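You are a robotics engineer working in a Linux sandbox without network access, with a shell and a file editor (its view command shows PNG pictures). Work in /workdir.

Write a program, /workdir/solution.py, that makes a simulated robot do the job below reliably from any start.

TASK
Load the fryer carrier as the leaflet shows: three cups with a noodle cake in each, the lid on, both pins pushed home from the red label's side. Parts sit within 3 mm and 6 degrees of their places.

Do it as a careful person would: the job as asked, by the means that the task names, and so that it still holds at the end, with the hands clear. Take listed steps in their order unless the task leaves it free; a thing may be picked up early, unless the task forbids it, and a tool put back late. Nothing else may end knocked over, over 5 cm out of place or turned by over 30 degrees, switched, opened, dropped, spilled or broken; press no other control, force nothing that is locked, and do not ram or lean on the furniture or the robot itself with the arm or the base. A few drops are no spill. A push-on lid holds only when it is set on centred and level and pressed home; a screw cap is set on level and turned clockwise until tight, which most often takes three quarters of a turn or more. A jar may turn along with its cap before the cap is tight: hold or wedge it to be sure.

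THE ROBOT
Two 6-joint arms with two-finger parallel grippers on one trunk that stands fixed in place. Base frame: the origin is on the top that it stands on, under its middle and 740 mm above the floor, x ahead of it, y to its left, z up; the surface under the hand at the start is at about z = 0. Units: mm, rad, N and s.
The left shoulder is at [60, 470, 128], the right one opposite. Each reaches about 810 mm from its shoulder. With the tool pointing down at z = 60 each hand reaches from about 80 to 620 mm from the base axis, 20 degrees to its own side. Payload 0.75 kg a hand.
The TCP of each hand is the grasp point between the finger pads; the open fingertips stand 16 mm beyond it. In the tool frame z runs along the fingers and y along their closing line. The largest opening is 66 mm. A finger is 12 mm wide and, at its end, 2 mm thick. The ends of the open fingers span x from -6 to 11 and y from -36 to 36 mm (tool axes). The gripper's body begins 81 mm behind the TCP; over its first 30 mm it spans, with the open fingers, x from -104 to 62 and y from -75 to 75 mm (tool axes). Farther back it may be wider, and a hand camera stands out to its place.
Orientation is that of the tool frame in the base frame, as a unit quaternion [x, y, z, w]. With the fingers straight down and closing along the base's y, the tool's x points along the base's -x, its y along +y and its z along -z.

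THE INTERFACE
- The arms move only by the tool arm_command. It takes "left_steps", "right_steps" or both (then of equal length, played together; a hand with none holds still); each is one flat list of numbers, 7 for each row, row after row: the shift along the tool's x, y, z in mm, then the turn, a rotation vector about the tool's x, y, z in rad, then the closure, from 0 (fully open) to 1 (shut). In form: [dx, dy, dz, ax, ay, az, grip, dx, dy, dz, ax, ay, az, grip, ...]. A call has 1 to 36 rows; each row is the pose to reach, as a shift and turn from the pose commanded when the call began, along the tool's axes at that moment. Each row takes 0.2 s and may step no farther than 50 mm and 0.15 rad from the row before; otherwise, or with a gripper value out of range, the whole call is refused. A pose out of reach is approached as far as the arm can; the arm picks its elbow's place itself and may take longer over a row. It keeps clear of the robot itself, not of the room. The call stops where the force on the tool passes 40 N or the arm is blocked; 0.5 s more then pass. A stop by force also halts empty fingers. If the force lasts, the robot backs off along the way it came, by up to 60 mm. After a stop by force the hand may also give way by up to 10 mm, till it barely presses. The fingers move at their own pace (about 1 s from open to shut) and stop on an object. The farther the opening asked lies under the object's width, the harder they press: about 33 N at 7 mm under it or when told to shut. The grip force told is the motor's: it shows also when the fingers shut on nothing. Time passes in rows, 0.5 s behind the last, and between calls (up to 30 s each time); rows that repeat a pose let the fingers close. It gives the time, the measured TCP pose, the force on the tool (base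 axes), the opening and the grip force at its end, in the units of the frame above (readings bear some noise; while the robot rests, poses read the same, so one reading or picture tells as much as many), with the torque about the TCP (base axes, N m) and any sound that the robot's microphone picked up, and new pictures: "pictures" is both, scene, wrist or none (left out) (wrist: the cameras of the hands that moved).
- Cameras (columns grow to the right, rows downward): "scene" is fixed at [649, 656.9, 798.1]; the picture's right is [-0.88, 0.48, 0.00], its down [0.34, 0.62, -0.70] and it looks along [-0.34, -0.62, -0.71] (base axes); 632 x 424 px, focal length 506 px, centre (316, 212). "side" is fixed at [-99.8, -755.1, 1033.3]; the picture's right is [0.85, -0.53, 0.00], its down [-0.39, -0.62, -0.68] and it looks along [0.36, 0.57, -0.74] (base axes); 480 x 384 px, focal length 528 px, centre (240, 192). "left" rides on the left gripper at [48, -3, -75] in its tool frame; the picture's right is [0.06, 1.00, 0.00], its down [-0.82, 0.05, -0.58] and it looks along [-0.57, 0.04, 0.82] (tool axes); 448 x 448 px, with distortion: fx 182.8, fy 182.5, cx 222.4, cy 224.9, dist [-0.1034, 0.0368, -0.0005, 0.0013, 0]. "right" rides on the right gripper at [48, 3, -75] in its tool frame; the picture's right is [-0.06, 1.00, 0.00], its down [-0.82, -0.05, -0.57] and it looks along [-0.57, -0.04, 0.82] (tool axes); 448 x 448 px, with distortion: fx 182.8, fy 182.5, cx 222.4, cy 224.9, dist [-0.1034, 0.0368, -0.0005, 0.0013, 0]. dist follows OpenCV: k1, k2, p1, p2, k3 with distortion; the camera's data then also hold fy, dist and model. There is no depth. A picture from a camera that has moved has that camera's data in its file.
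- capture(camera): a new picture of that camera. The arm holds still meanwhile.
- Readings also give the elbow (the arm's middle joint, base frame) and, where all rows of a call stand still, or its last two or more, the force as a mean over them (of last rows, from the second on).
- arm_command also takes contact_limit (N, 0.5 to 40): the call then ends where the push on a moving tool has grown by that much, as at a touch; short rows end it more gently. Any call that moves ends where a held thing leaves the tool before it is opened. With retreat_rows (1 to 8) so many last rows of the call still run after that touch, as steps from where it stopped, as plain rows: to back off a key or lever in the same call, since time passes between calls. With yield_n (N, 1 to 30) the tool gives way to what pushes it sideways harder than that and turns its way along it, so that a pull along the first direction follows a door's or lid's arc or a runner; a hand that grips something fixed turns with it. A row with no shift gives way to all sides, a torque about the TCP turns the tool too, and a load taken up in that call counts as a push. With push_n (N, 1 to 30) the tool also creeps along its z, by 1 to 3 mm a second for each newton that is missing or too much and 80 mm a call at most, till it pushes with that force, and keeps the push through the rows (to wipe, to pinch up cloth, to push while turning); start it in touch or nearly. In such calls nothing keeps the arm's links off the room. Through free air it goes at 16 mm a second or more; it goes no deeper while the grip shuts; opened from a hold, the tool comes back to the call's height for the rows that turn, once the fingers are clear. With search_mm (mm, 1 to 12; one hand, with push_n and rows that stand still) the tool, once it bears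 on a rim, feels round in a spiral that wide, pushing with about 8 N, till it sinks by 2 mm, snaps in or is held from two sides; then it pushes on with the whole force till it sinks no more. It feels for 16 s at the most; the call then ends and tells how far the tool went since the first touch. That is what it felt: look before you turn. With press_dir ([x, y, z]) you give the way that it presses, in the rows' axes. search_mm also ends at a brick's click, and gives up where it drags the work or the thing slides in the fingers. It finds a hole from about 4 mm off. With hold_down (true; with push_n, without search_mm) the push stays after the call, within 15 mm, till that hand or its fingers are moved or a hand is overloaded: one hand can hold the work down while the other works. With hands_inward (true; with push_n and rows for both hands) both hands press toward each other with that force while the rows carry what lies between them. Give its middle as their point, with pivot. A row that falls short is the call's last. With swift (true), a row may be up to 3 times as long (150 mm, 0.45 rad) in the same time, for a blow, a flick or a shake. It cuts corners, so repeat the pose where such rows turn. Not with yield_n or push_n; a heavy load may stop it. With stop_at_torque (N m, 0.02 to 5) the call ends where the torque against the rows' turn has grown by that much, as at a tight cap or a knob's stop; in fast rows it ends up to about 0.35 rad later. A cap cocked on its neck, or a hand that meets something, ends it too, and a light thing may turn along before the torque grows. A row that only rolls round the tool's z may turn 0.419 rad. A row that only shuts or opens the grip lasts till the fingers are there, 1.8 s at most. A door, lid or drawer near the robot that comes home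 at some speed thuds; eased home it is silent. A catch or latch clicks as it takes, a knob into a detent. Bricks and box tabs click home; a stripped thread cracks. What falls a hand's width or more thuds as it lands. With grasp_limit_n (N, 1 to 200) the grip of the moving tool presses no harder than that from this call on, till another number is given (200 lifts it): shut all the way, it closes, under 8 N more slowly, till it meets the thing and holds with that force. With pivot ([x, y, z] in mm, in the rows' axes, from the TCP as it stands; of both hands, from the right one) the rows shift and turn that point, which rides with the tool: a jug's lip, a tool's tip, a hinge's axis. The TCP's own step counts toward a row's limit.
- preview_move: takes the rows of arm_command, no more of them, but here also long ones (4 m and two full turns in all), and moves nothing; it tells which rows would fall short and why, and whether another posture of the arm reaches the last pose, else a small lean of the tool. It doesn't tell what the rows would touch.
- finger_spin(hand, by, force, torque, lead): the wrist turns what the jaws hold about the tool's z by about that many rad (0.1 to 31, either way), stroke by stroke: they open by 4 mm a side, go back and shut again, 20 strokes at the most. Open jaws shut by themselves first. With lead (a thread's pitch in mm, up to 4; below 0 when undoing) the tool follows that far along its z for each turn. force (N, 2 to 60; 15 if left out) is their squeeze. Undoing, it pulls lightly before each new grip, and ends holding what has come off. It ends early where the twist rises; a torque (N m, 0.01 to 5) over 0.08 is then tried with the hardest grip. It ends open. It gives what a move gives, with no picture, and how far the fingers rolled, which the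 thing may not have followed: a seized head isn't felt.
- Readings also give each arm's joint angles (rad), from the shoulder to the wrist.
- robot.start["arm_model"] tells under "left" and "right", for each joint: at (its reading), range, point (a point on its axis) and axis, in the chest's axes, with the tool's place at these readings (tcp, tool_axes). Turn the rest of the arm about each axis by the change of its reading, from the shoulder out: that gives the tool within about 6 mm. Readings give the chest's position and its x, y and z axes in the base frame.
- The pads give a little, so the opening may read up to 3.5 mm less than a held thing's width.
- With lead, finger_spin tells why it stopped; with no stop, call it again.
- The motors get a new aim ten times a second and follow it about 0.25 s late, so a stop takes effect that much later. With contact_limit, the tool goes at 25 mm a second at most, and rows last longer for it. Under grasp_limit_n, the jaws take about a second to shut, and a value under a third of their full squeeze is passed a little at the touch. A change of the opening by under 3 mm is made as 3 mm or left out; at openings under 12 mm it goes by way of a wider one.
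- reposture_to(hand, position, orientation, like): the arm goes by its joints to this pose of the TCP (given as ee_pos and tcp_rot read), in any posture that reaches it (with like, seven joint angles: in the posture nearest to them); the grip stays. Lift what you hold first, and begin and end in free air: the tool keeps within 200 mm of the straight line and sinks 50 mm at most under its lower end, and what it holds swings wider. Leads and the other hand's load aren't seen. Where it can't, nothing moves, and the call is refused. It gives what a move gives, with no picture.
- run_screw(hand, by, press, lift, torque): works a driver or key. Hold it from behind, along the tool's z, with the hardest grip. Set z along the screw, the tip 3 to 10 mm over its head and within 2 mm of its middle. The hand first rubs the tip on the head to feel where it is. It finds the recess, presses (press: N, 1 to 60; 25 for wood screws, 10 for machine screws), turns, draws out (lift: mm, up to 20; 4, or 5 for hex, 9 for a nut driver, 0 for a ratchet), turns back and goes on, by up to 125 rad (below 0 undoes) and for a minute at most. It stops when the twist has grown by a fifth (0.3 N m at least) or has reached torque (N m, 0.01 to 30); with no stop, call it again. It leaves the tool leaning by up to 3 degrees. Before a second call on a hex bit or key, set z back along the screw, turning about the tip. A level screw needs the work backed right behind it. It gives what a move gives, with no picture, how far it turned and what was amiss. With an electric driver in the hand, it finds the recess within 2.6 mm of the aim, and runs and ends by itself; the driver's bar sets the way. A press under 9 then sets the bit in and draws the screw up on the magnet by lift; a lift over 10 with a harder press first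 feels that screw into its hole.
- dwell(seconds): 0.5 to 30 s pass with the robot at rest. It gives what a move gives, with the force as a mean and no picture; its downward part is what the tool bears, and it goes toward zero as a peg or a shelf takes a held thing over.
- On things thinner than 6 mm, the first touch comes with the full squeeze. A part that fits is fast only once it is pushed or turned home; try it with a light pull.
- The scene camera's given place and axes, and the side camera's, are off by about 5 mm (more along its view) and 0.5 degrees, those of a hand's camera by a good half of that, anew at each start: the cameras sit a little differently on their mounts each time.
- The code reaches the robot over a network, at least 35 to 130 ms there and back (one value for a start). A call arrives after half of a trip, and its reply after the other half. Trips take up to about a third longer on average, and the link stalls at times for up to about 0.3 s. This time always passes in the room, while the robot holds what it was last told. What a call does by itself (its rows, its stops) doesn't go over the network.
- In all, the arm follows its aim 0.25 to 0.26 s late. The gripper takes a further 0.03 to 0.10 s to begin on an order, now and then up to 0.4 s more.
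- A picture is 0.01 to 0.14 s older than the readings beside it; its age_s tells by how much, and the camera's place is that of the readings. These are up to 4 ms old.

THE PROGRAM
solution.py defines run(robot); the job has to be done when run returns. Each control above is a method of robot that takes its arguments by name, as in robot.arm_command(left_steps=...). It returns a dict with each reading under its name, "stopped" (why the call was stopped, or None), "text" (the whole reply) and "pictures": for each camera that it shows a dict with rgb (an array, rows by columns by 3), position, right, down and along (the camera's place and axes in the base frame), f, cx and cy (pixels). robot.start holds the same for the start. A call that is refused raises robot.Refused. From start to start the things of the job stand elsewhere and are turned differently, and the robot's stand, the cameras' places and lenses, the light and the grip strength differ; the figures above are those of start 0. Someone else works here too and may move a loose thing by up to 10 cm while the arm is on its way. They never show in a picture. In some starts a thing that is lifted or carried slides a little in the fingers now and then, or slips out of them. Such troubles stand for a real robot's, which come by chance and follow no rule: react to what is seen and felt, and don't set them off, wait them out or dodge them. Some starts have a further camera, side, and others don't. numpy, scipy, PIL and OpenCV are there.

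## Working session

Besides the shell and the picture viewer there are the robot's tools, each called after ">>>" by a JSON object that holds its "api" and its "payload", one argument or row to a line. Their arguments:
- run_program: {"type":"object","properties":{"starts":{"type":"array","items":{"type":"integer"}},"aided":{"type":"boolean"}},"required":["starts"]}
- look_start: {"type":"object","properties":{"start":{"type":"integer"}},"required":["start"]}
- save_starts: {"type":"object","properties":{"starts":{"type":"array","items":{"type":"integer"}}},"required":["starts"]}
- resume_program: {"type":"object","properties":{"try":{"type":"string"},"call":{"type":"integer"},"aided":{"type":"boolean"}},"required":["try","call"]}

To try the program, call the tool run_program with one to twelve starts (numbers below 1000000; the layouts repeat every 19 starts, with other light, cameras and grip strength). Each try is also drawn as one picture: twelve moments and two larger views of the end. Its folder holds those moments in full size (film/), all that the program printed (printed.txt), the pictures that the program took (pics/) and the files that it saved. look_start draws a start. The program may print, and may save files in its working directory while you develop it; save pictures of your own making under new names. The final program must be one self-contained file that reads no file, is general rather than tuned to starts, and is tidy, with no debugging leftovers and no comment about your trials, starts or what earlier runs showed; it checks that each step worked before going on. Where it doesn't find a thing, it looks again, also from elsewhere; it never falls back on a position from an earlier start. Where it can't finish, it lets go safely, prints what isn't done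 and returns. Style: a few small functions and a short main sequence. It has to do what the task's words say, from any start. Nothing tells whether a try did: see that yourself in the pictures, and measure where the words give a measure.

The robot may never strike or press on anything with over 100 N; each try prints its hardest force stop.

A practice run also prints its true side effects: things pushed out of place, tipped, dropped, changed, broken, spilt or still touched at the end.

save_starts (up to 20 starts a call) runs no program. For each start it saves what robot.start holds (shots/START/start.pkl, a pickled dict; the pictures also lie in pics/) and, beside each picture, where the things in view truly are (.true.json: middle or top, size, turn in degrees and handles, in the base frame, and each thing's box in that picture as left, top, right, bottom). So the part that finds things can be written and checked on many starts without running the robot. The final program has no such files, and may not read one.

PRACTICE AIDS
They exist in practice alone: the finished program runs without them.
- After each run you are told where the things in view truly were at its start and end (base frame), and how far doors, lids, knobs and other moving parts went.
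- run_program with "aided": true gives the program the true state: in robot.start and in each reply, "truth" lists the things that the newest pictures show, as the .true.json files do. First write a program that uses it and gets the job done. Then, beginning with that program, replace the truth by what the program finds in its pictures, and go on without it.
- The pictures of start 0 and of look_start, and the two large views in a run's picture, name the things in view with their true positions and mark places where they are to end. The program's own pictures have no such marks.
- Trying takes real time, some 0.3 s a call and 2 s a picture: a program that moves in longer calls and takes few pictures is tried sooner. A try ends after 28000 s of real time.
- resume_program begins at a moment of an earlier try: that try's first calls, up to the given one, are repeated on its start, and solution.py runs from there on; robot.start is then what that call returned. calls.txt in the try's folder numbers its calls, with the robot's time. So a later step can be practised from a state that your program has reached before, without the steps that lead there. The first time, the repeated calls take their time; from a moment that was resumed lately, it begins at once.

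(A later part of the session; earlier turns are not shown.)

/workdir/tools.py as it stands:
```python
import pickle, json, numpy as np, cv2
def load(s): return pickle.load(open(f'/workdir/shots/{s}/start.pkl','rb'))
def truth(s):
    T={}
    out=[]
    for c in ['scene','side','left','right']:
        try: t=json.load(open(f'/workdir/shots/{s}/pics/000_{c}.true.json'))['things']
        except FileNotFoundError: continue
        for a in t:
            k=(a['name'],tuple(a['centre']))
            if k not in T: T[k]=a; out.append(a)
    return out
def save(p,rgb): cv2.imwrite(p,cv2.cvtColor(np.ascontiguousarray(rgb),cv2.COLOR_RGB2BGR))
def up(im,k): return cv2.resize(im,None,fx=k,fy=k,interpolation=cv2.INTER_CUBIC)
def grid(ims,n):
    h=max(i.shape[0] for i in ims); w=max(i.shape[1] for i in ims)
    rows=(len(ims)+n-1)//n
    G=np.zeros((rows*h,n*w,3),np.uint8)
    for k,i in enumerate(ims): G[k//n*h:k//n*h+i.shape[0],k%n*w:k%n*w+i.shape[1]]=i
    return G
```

View /workdir/v/a.png

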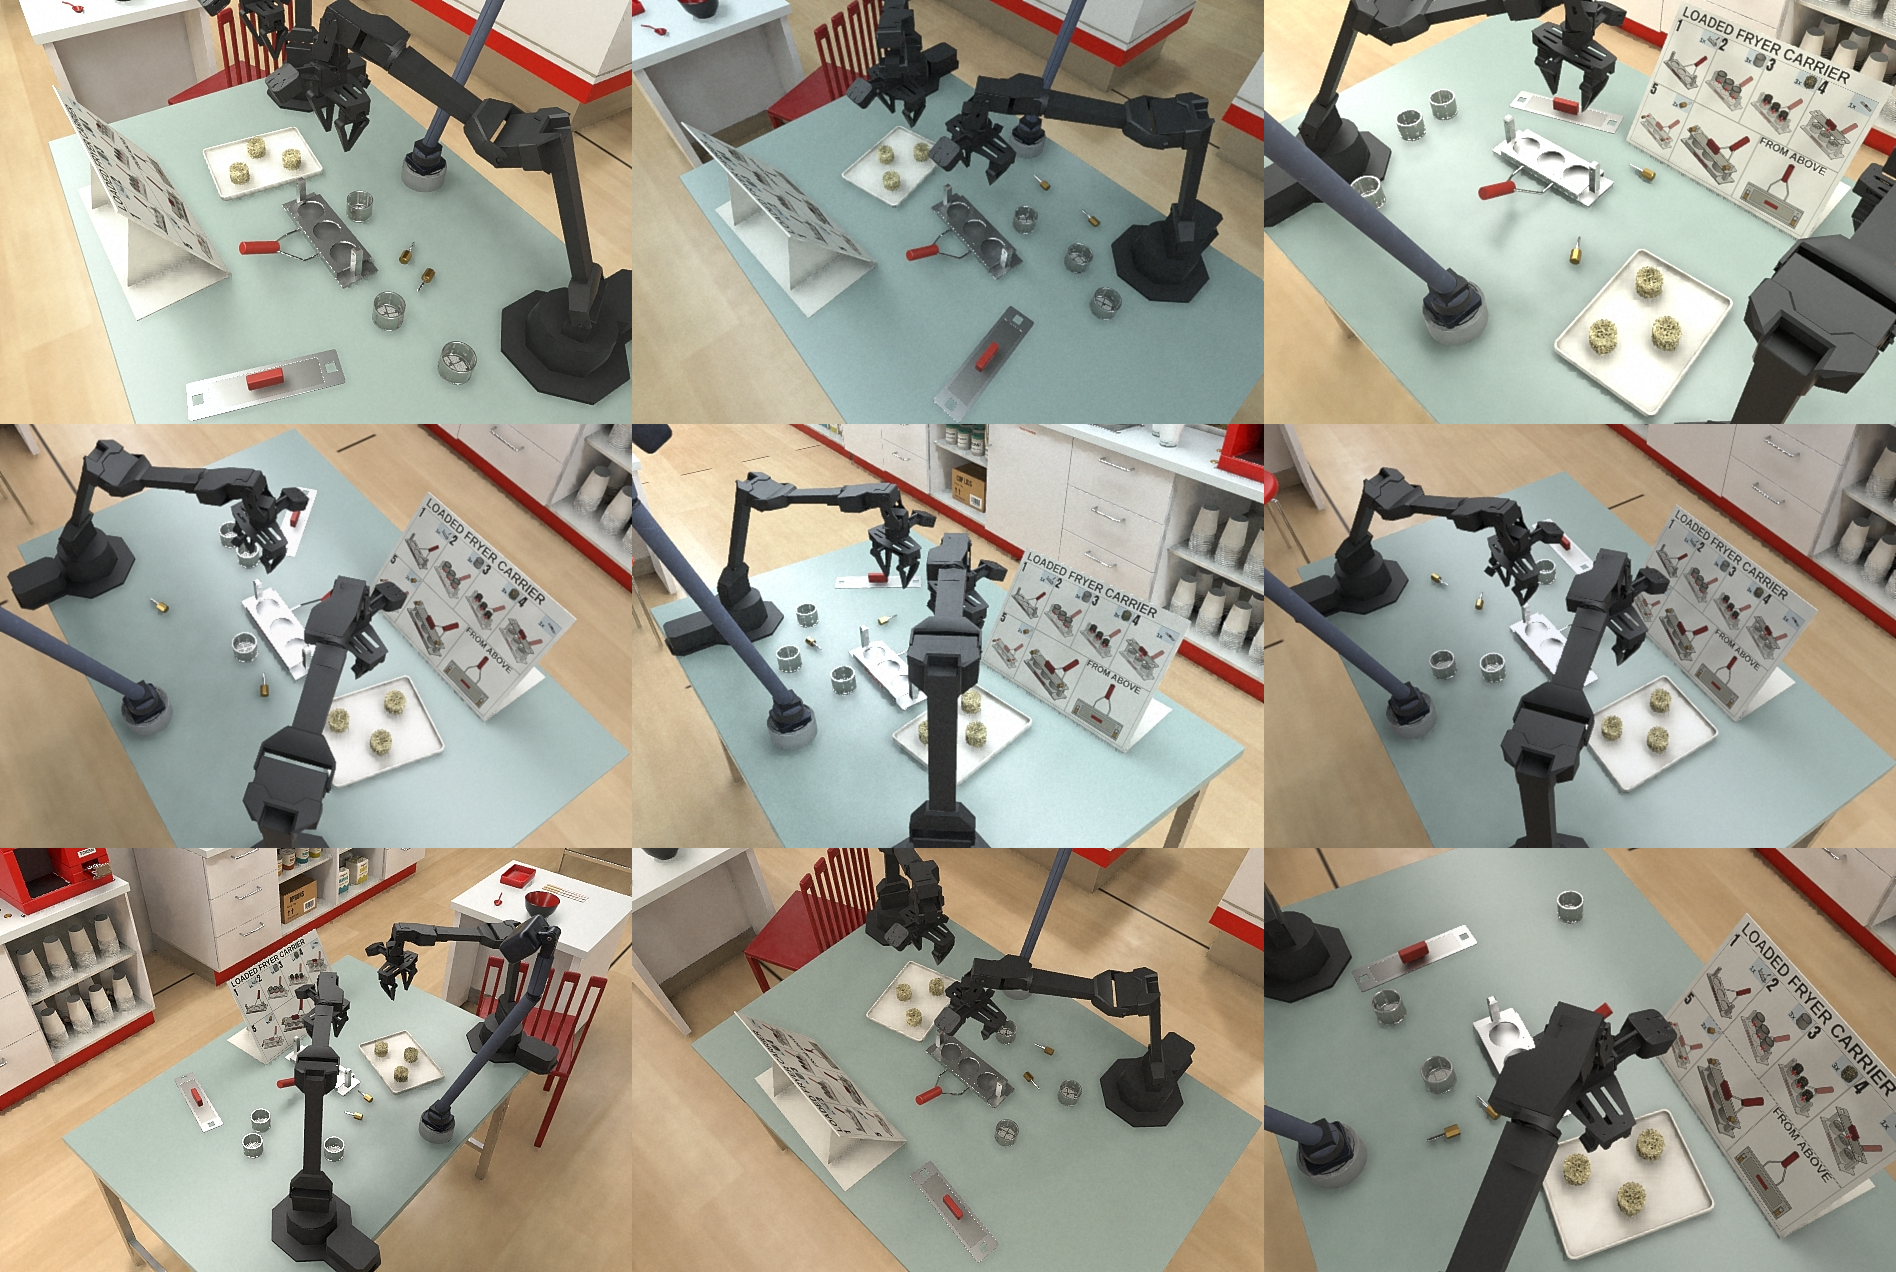

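View /workdir/v/b.png

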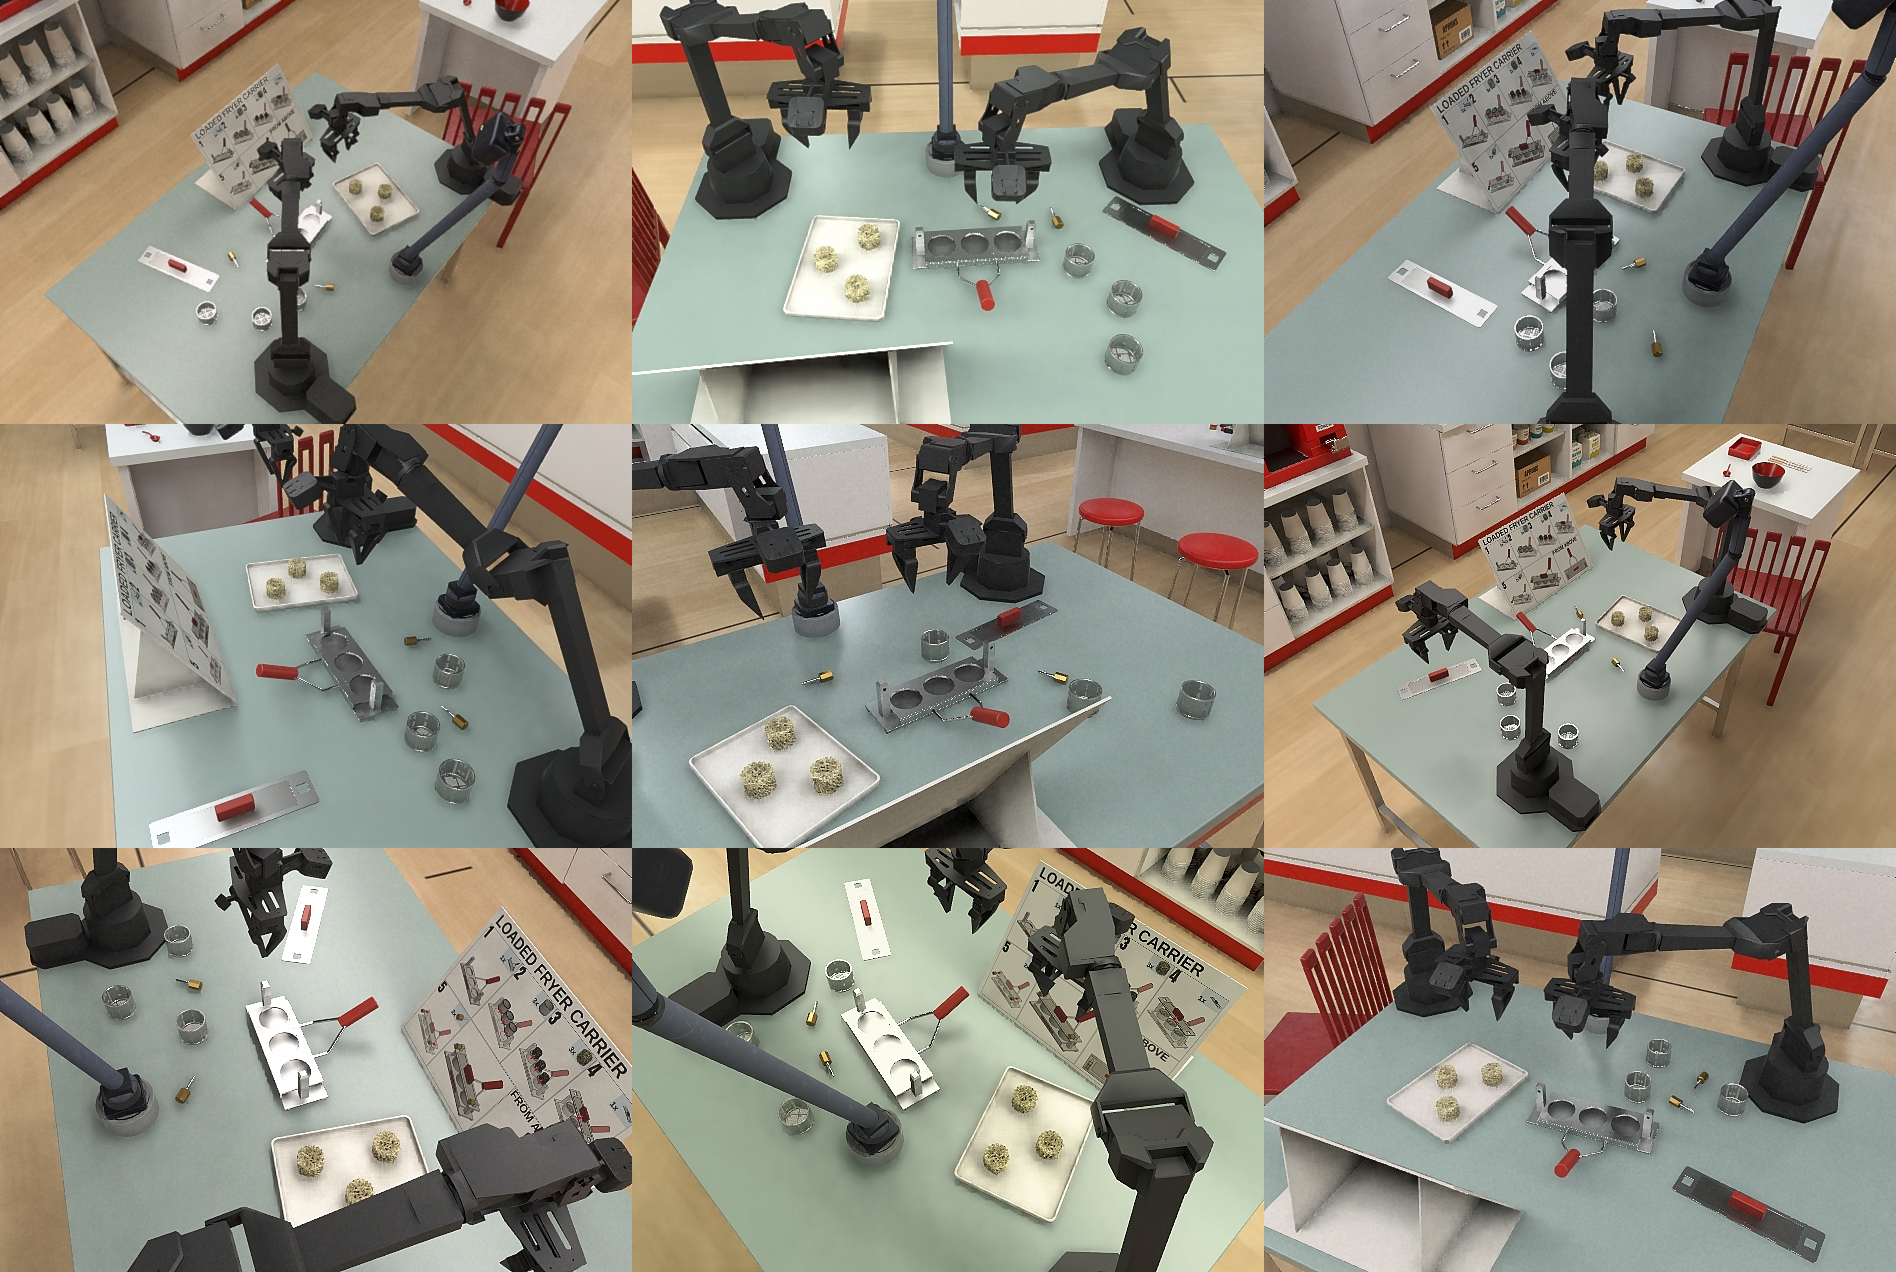

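```bash
cd /workdir; python3 -c "
from tools import *
a=load(2)['pictures']['scene']['rgb']
save('v/a.png',up(a[0:260,340:632],5))
b=load(13)['pictures']['scene']['rgb']; c=load(12)['pictures']['scene']['rgb']; d=load(10)['pictures']['scene']['rgb']
save('v/b.png',grid([up(a[90:230,200:380],5),up(b[190:330,220:400],5),up(c[160:310,240:420],5),up(d[190:330,260:440],5)],2))
"
```

```text
(no output)
```

View /workdir/v/a.png

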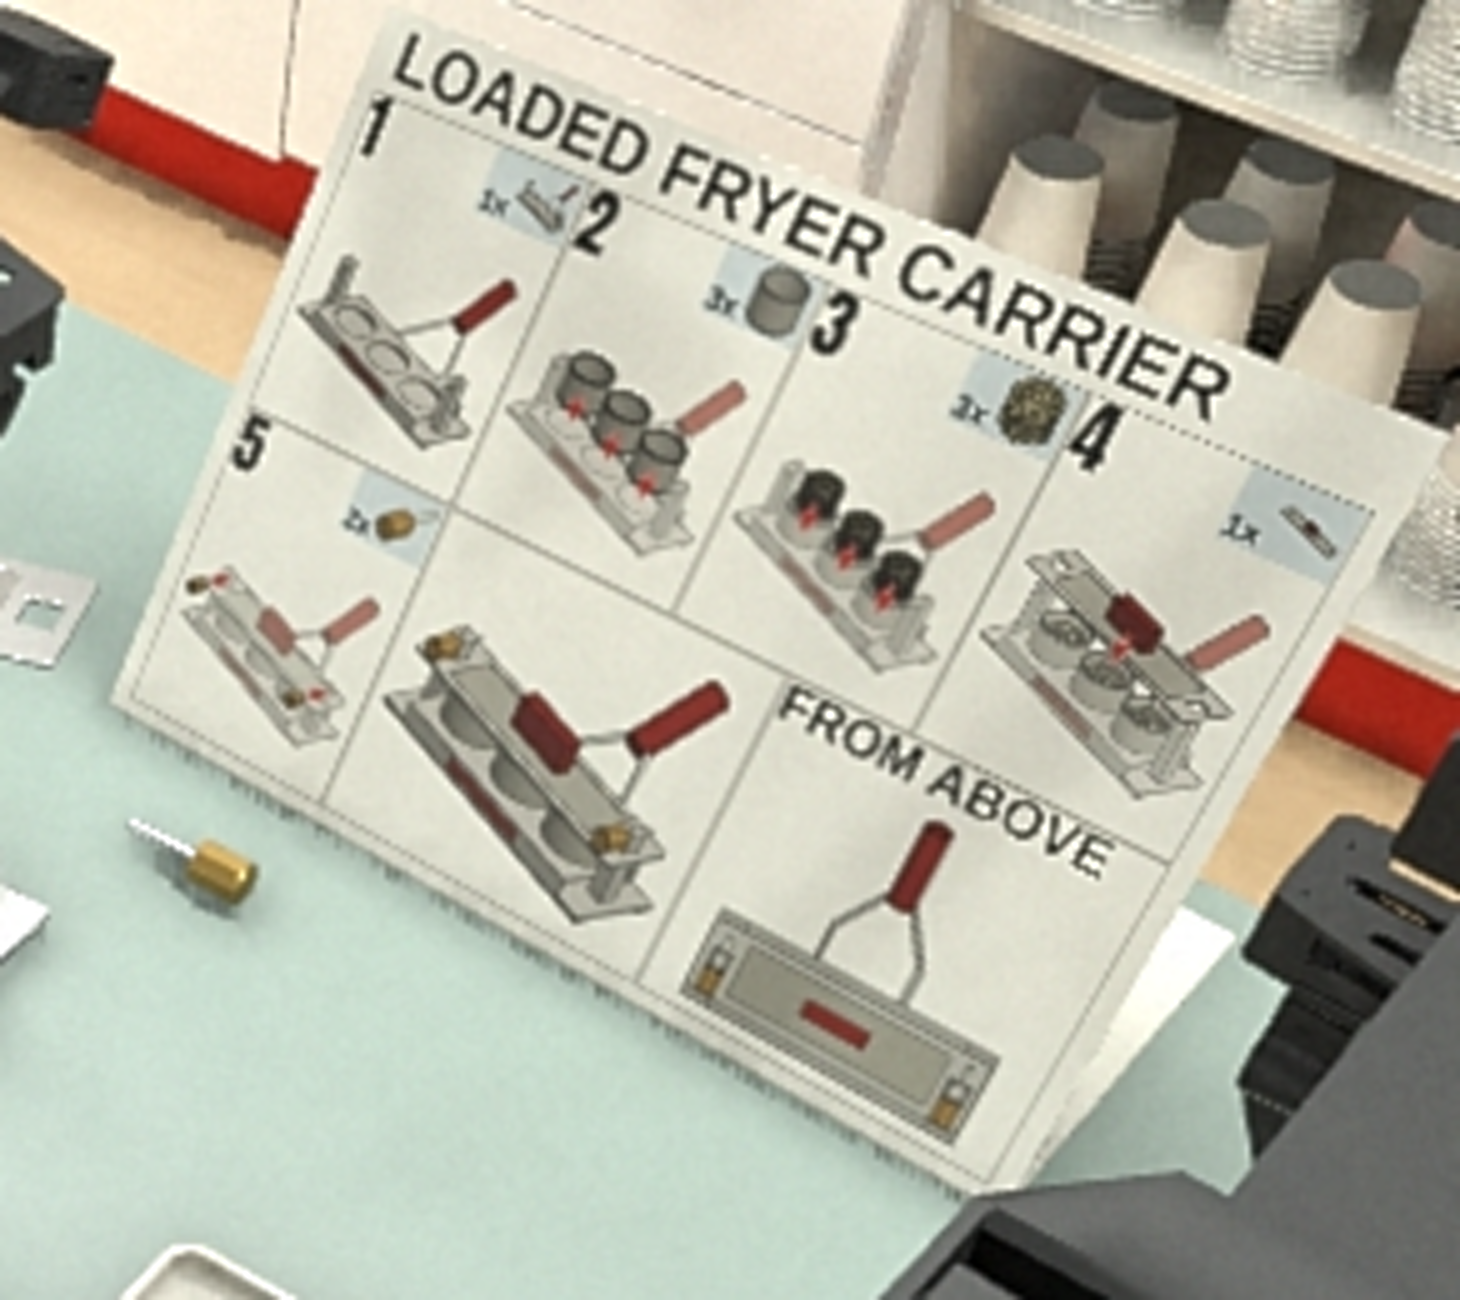

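View /workdir/v/b.png

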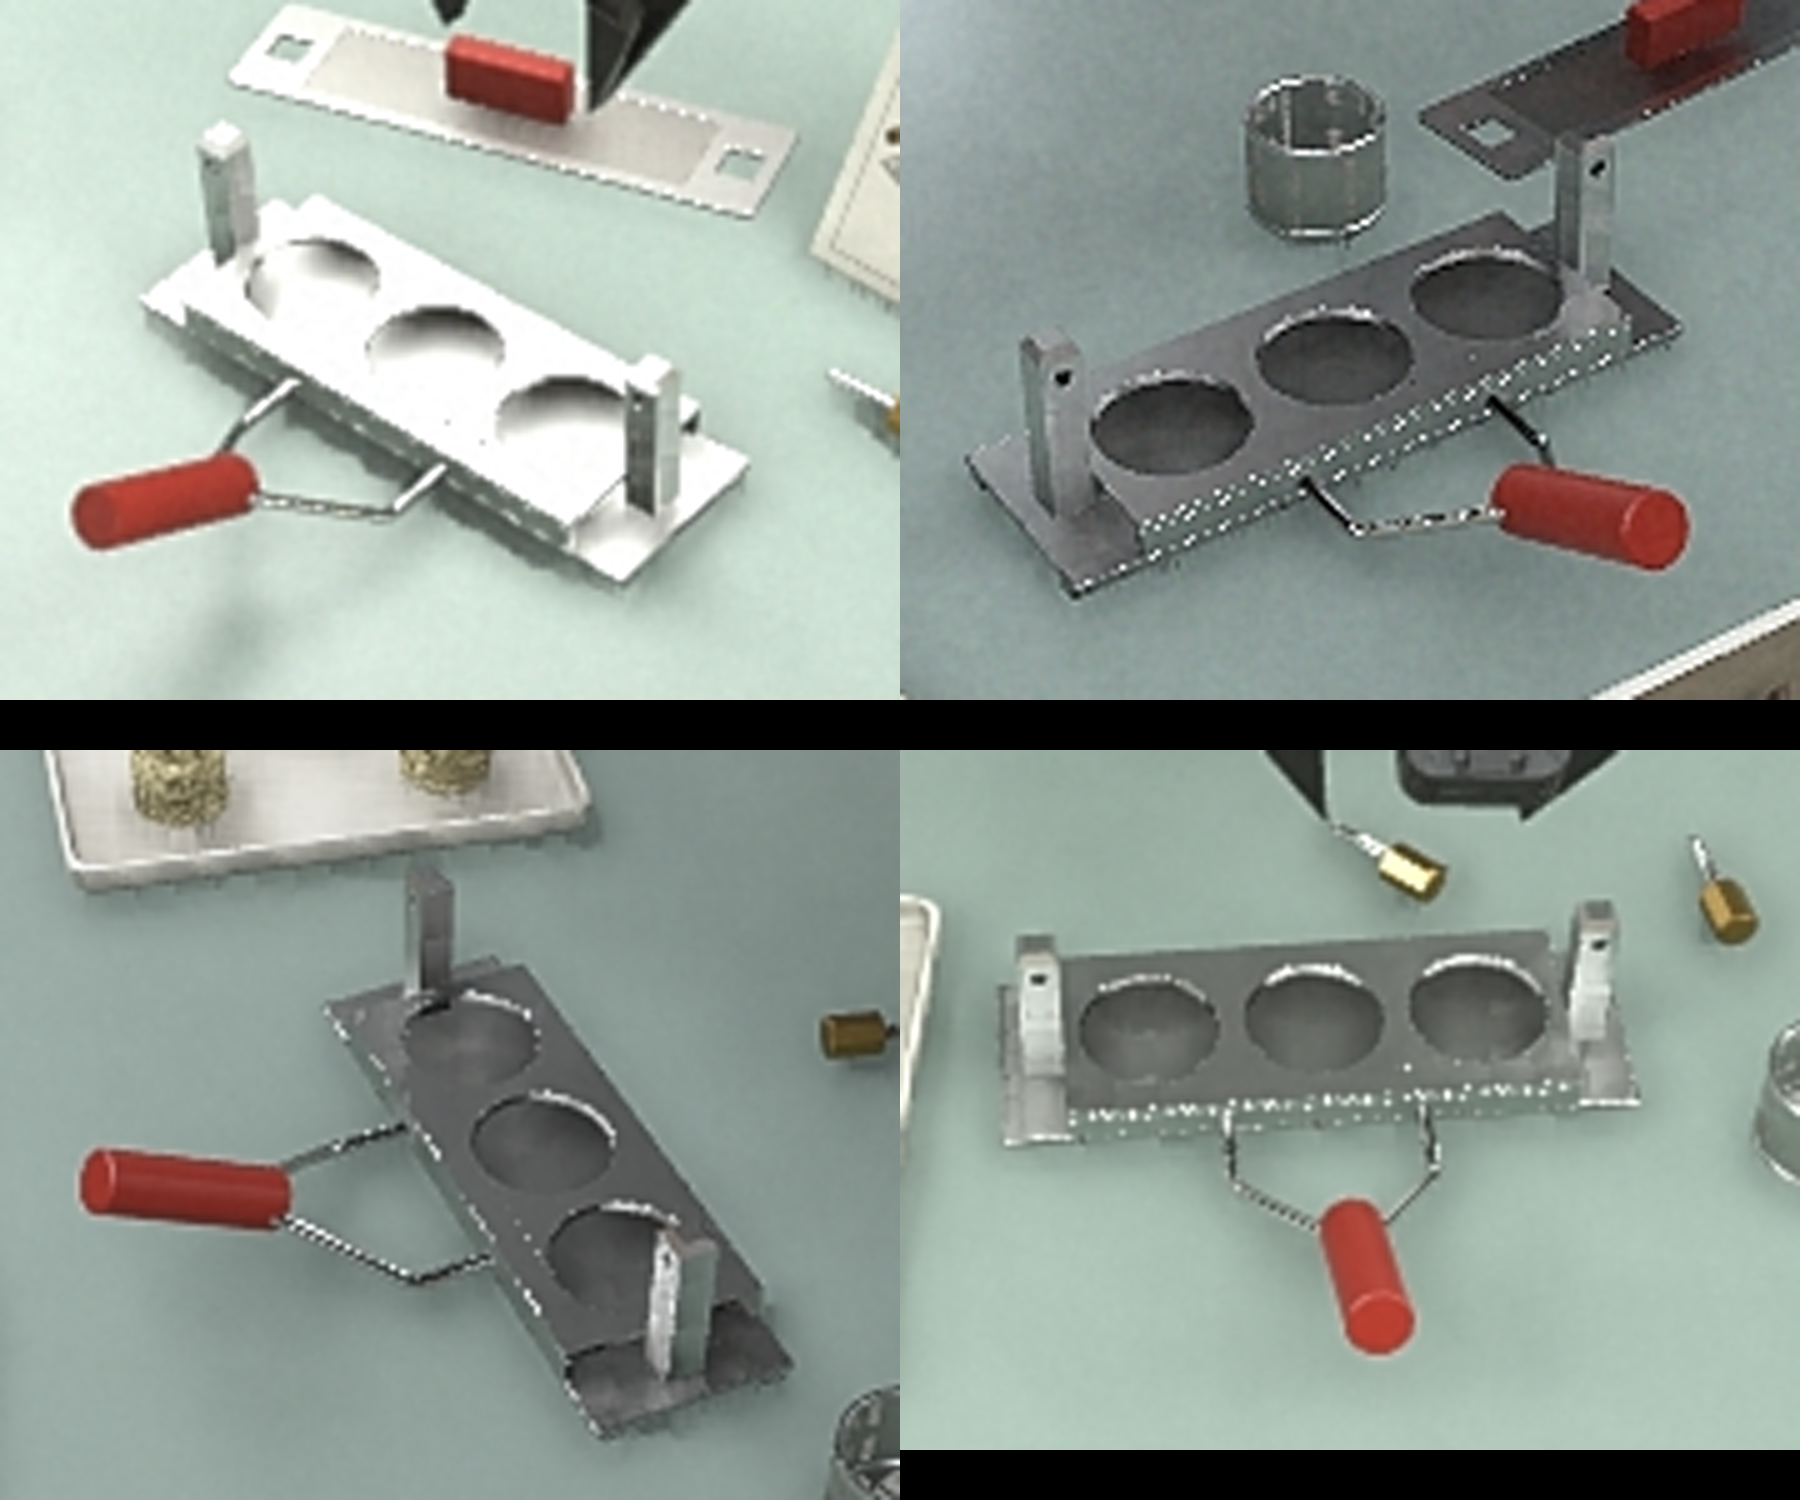

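>>> {"api": "look_start", "payload": {
  "start": 2
}}

```text
time_s: 0.0
left_ee_pos: [347.8, 68.4, 227.1]
left_tcp_rot: [0.001, 1.0, 0.005, -0.003]
left_force: [1.2, -1.9, 2.2]
left_wrist_torque: [0.07, 0.02, -0.02]
left_finger_gap: 65.9
left_finger_force: 0.2
left_joint angles: [0.949, 0.541, 0.0, 0.789, 0.0, 1.826, 0.946]
left_elbow: [180.0, 303.1, 355.1]
right_ee_pos: [395.5, -471.0, 222.1]
right_tcp_rot: [0.0, 1.0, 0.0, -0.005]
right_force: [-0.5, -0.5, 0.3]
right_wrist_torque: [0.05, -0.04, 0.01]
right_finger_gap: 65.9
right_finger_force: 0.1
right_joint angles: [-0.003, -0.072, 0.0, 1.676, 0.0, 1.55, -0.003]
right_elbow: [98.1, -469.9, 431.8]
chest position: [-0.2, -0.0, 128.0]
chest axes: [[1.0, 0.0, 0.0], [0.0, 1.0, 0.0], [0.0, 0.0, 1.0]]
pictures: runs/002_start2/pics/000_scene.png, runs/002_start2/pics/000_right.png, runs/002_start2/pics/000_left.png, runs/002_start2/pics/000_side.png
```

View /workdir/runs/002_start2/pics/000_scene.png

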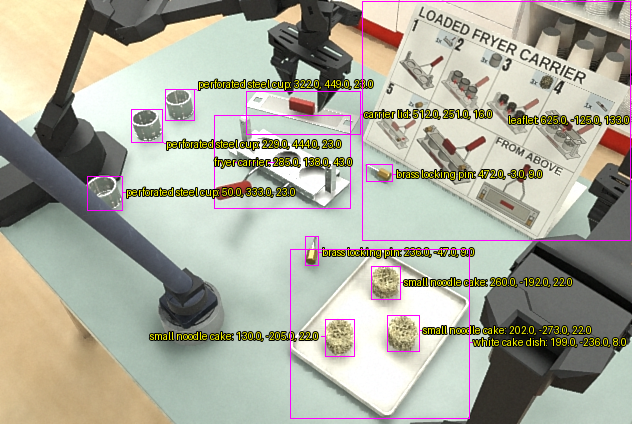

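```bash
cd /workdir; python3 -c "
from tools import *
save('v/a.png',grid([load(s)['pictures']['left']['rgb'] for s in range(12)],4))
save('v/b.png',grid([load(s)['pictures']['side']['rgb'] for s in range(12)],4))
for s in range(19):
    p=load(s)['pictures']['side']; print(s,p['position'],p['f'])
"
```

```text
0 [ -99.8 -755.1 1033.3] 527.5
1 [ -166.8 -1159.4  1219.5] 527.5
2 [-600.8 -908.5 1355. ] 527.5
3 [ -93.9  663.3 1160.3] 527.5
4 [1050.9  683.4 1099.6] 527.5
5 [1019.6  250.6  807.5] 435.1
6 [1007.6  353.2  816.7] 358.8
7 [-336.6 -457.   549. ] 527.5
8 [-357.1 -740.3 1511.6] 527.5
9 [852.8 336.4 940.1] 349.0
10 [ 148.5 -617.2  879.1] 506.8
11 [968.4  83.7 771.4] 410.3
12 [-578.1 -938.6 1169.1] 527.5
13 [ -396.8 -1110.7  1016.9] 527.5
14 [896.1  50.3 912.4] 392.9
15 [818.3 351.1 908.8] 440.5
16 [ -776.9 -1371.4  1443. ] 527.5
17 [ -476.1 -1381.5  1594.1] 527.5
18 [-302.6  500.4  865.7] 457.7
```

View /workdir/v/a.png

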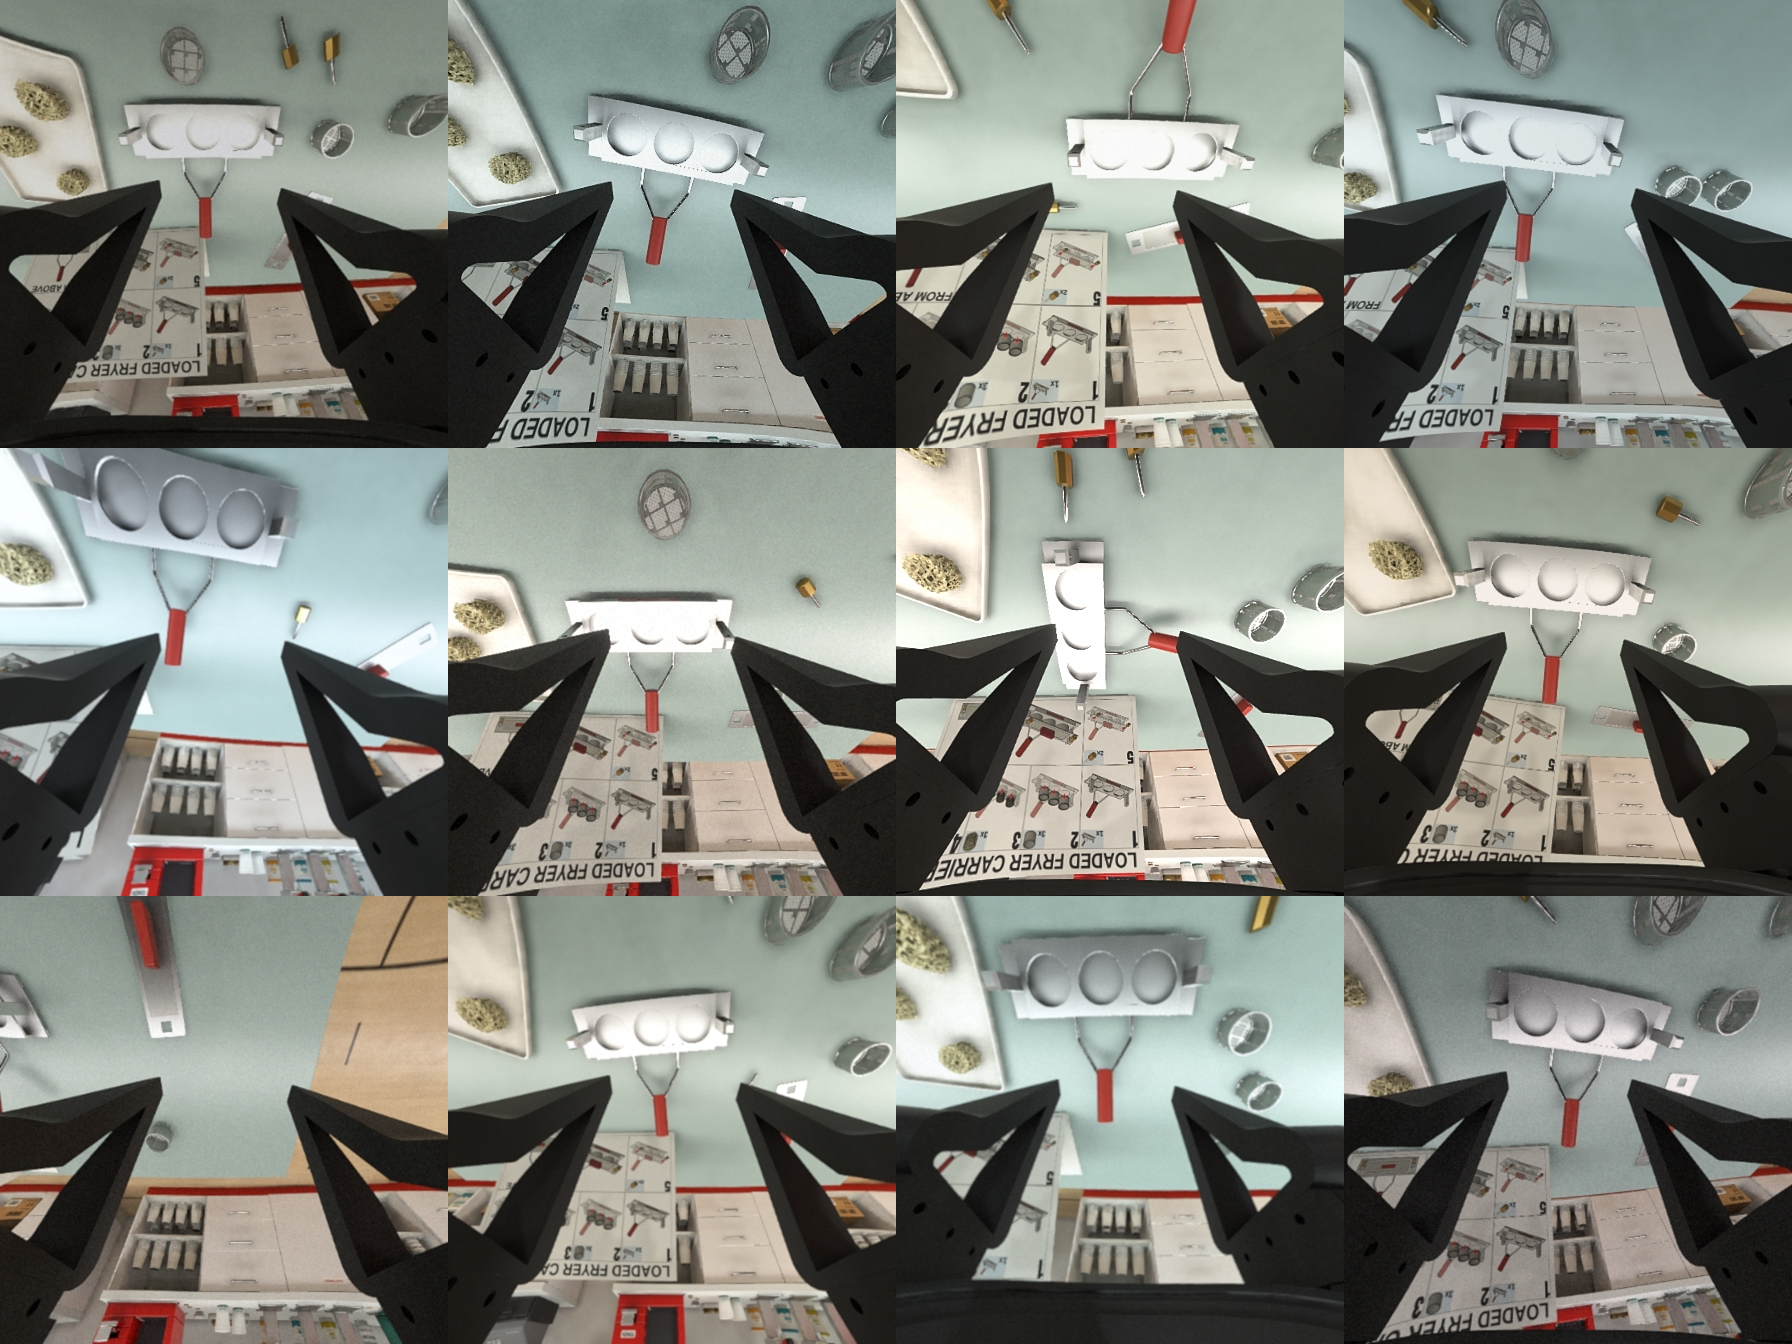

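View /workdir/v/b.png

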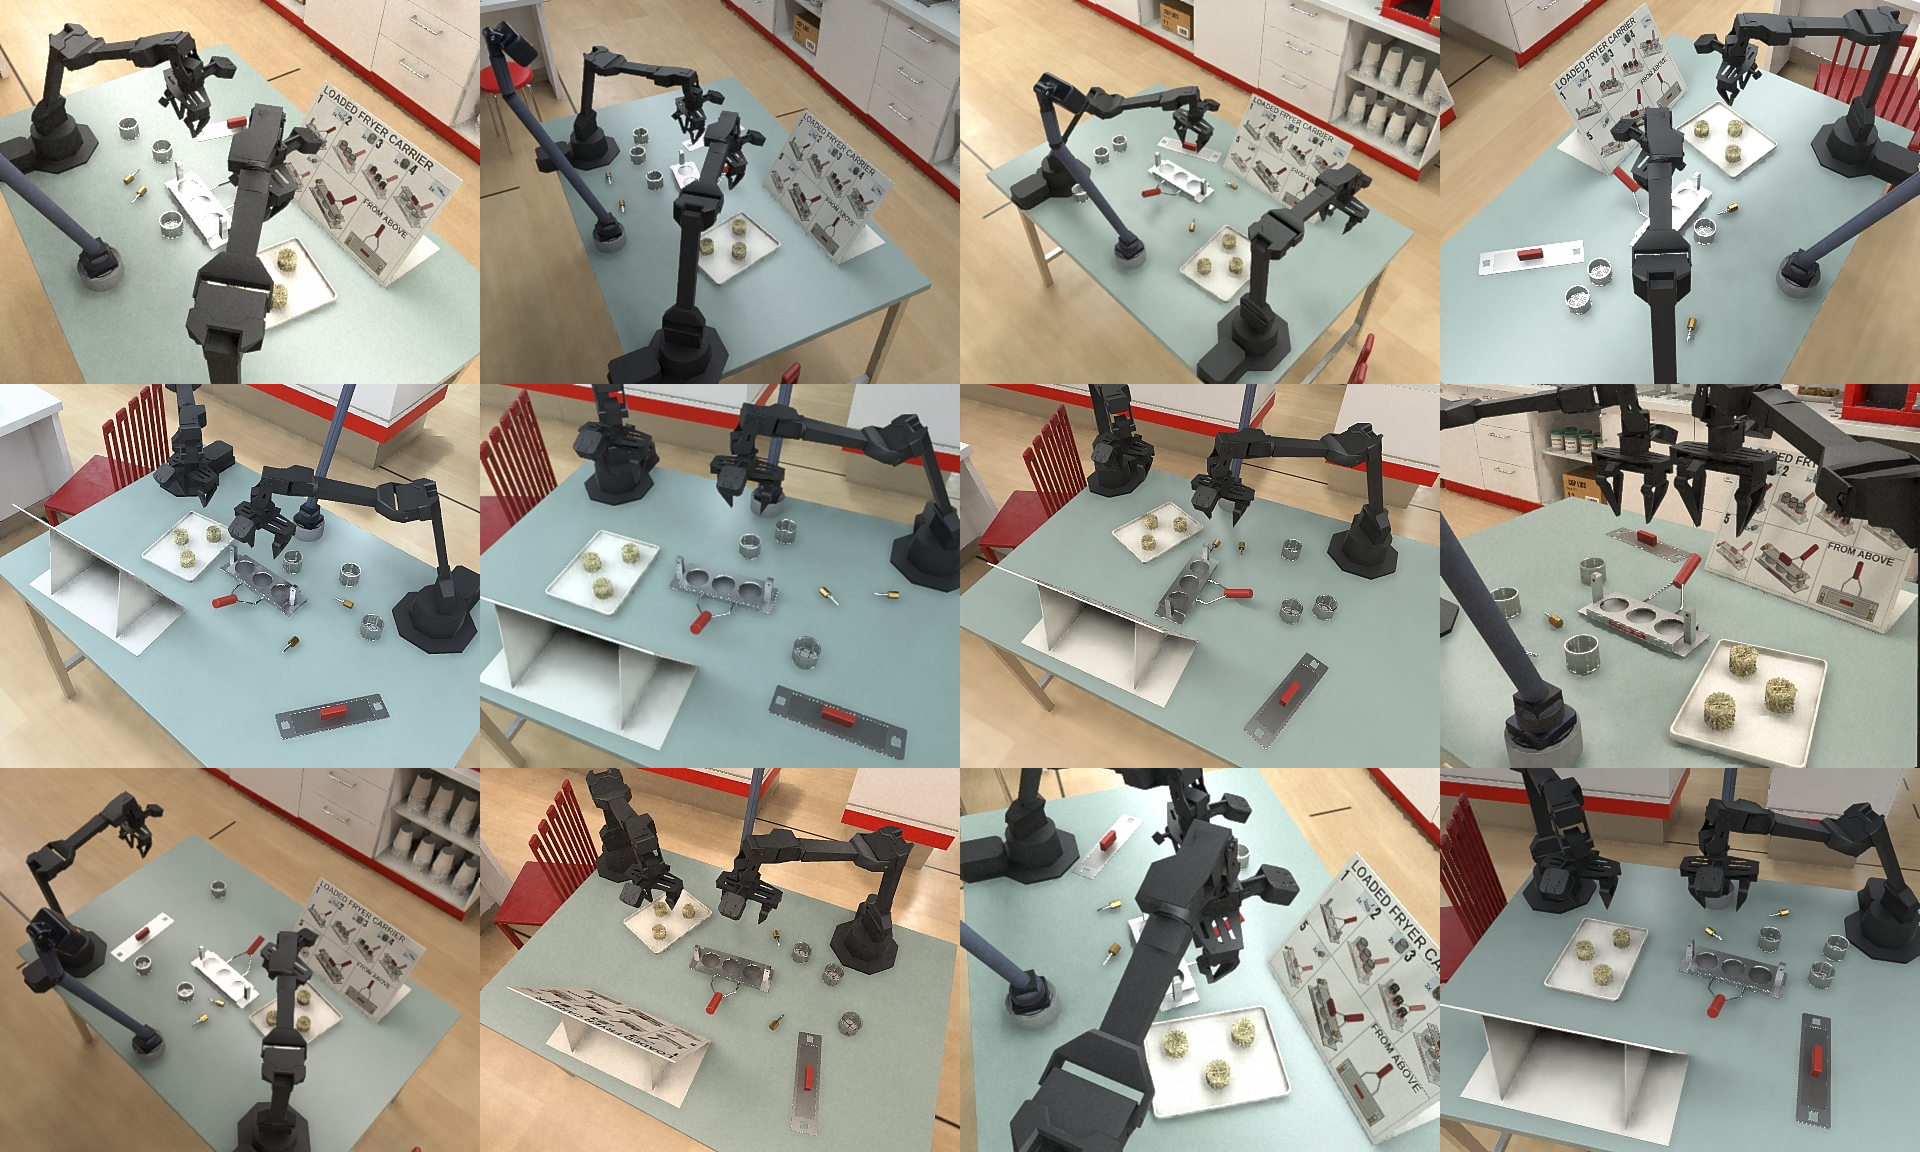

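```bash
cd /workdir; cat > solution.py <<'E'
import numpy as np, pickle, os, sys
from scipy.spatial.transform import Rotation as Rot
LOG=[]
def pose(r,h): return np.array(r[h+'_ee_pos'],float), Rot.from_quat(r[h+'_tcp_rot']).as_matrix()
def tool(yaw,tilt=0):
    return Rot.from_euler('z',yaw,degrees=True).as_matrix()@np.diag([-1.,1,-1])@Rot.from_euler('y',-tilt,degrees=True).as_matrix()
class B:
    def __init__(s,robot): s.robot=robot; s.r=robot.start; LOG.append(('start',None,s.r))
    def go(s,h,p,R,grip=0,pics=None,n=None,**k):
        p0,R0=pose(s.r,h)
        d=R0.T@(np.array(p,float)-p0); w=Rot.from_matrix(R0.T@R).as_rotvec()
        n=n or int(max(2,np.ceil(np.linalg.norm(d)/25),np.ceil(np.linalg.norm(w)/.12)))
        rows=[[*(d*t),*(w*t),grip] for t in np.arange(1,n+1)/n]
        if pics: k['pictures']=pics
        s.r=s.robot.arm_command(**{h+'_steps':[float(x) for r in rows for x in r]},**k)
        LOG.append((h,(p,R,d,w),s.r))
        p1,R1=pose(s.r,h)
        print(h,np.round(p,1),'err',np.round(p1-p,1),np.round(np.degrees(Rot.from_matrix(R1@R.T).as_rotvec()),2),s.r['stopped'],s.r[h+'_force'])
def run(robot):
    print(os.getcwd(),sys.version, [a for a in dir(robot) if a[0]!='_'])
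    b=B(robot)
    b.go('right',[300,-470,250],tool(0))
    print(b.r['text']); print(list(b.r))
    V=[([250,50,200],0,0),([290,50,160],0,0),([330,50,130],0,0),([240,50,110],0,0),([240,160,100],0,0),([240,160,100],0,20),([290,160,120],-90,0),([290,230,120],-90,0),([290,160,120],0,0),
       ([294,276,130],0,0),([294,276,70],0,0),([320,276,90],0,0),([188,247,100],26,0),([188,247,45],26,0),([188,247,45],-64,0),([188,247,120],-64,0),([541,280,160],75,0),([541,280,100],75,0),([541,280,100],-15,0),([440,305,60],-15,0),([450,305,200],0,0),([400,100,200],0,20)]
    for p,y,t in V:
        b.go('left',p,tool(y,t)); b.go('left',p,tool(y,t),pics='wrist')
    b.go('left',[300,470,250],tool(0))
    V=[([300,-237,200],0,0),([247,-193,110],0,0),([247,-193,70],0,0),([290,-60,140],0,0),([240,-60,110],0,0),([290,-110,120],90,0),([400,-160,220],0,30)]
    for p,y,t in V:
        b.go('right',p,tool(y,t)); b.go('right',p,tool(y,t),pics='wrist')
    print(b.r['text'])
    pickle.dump(LOG,open('log.pkl','wb'))
E
```

```text
(no output)
```

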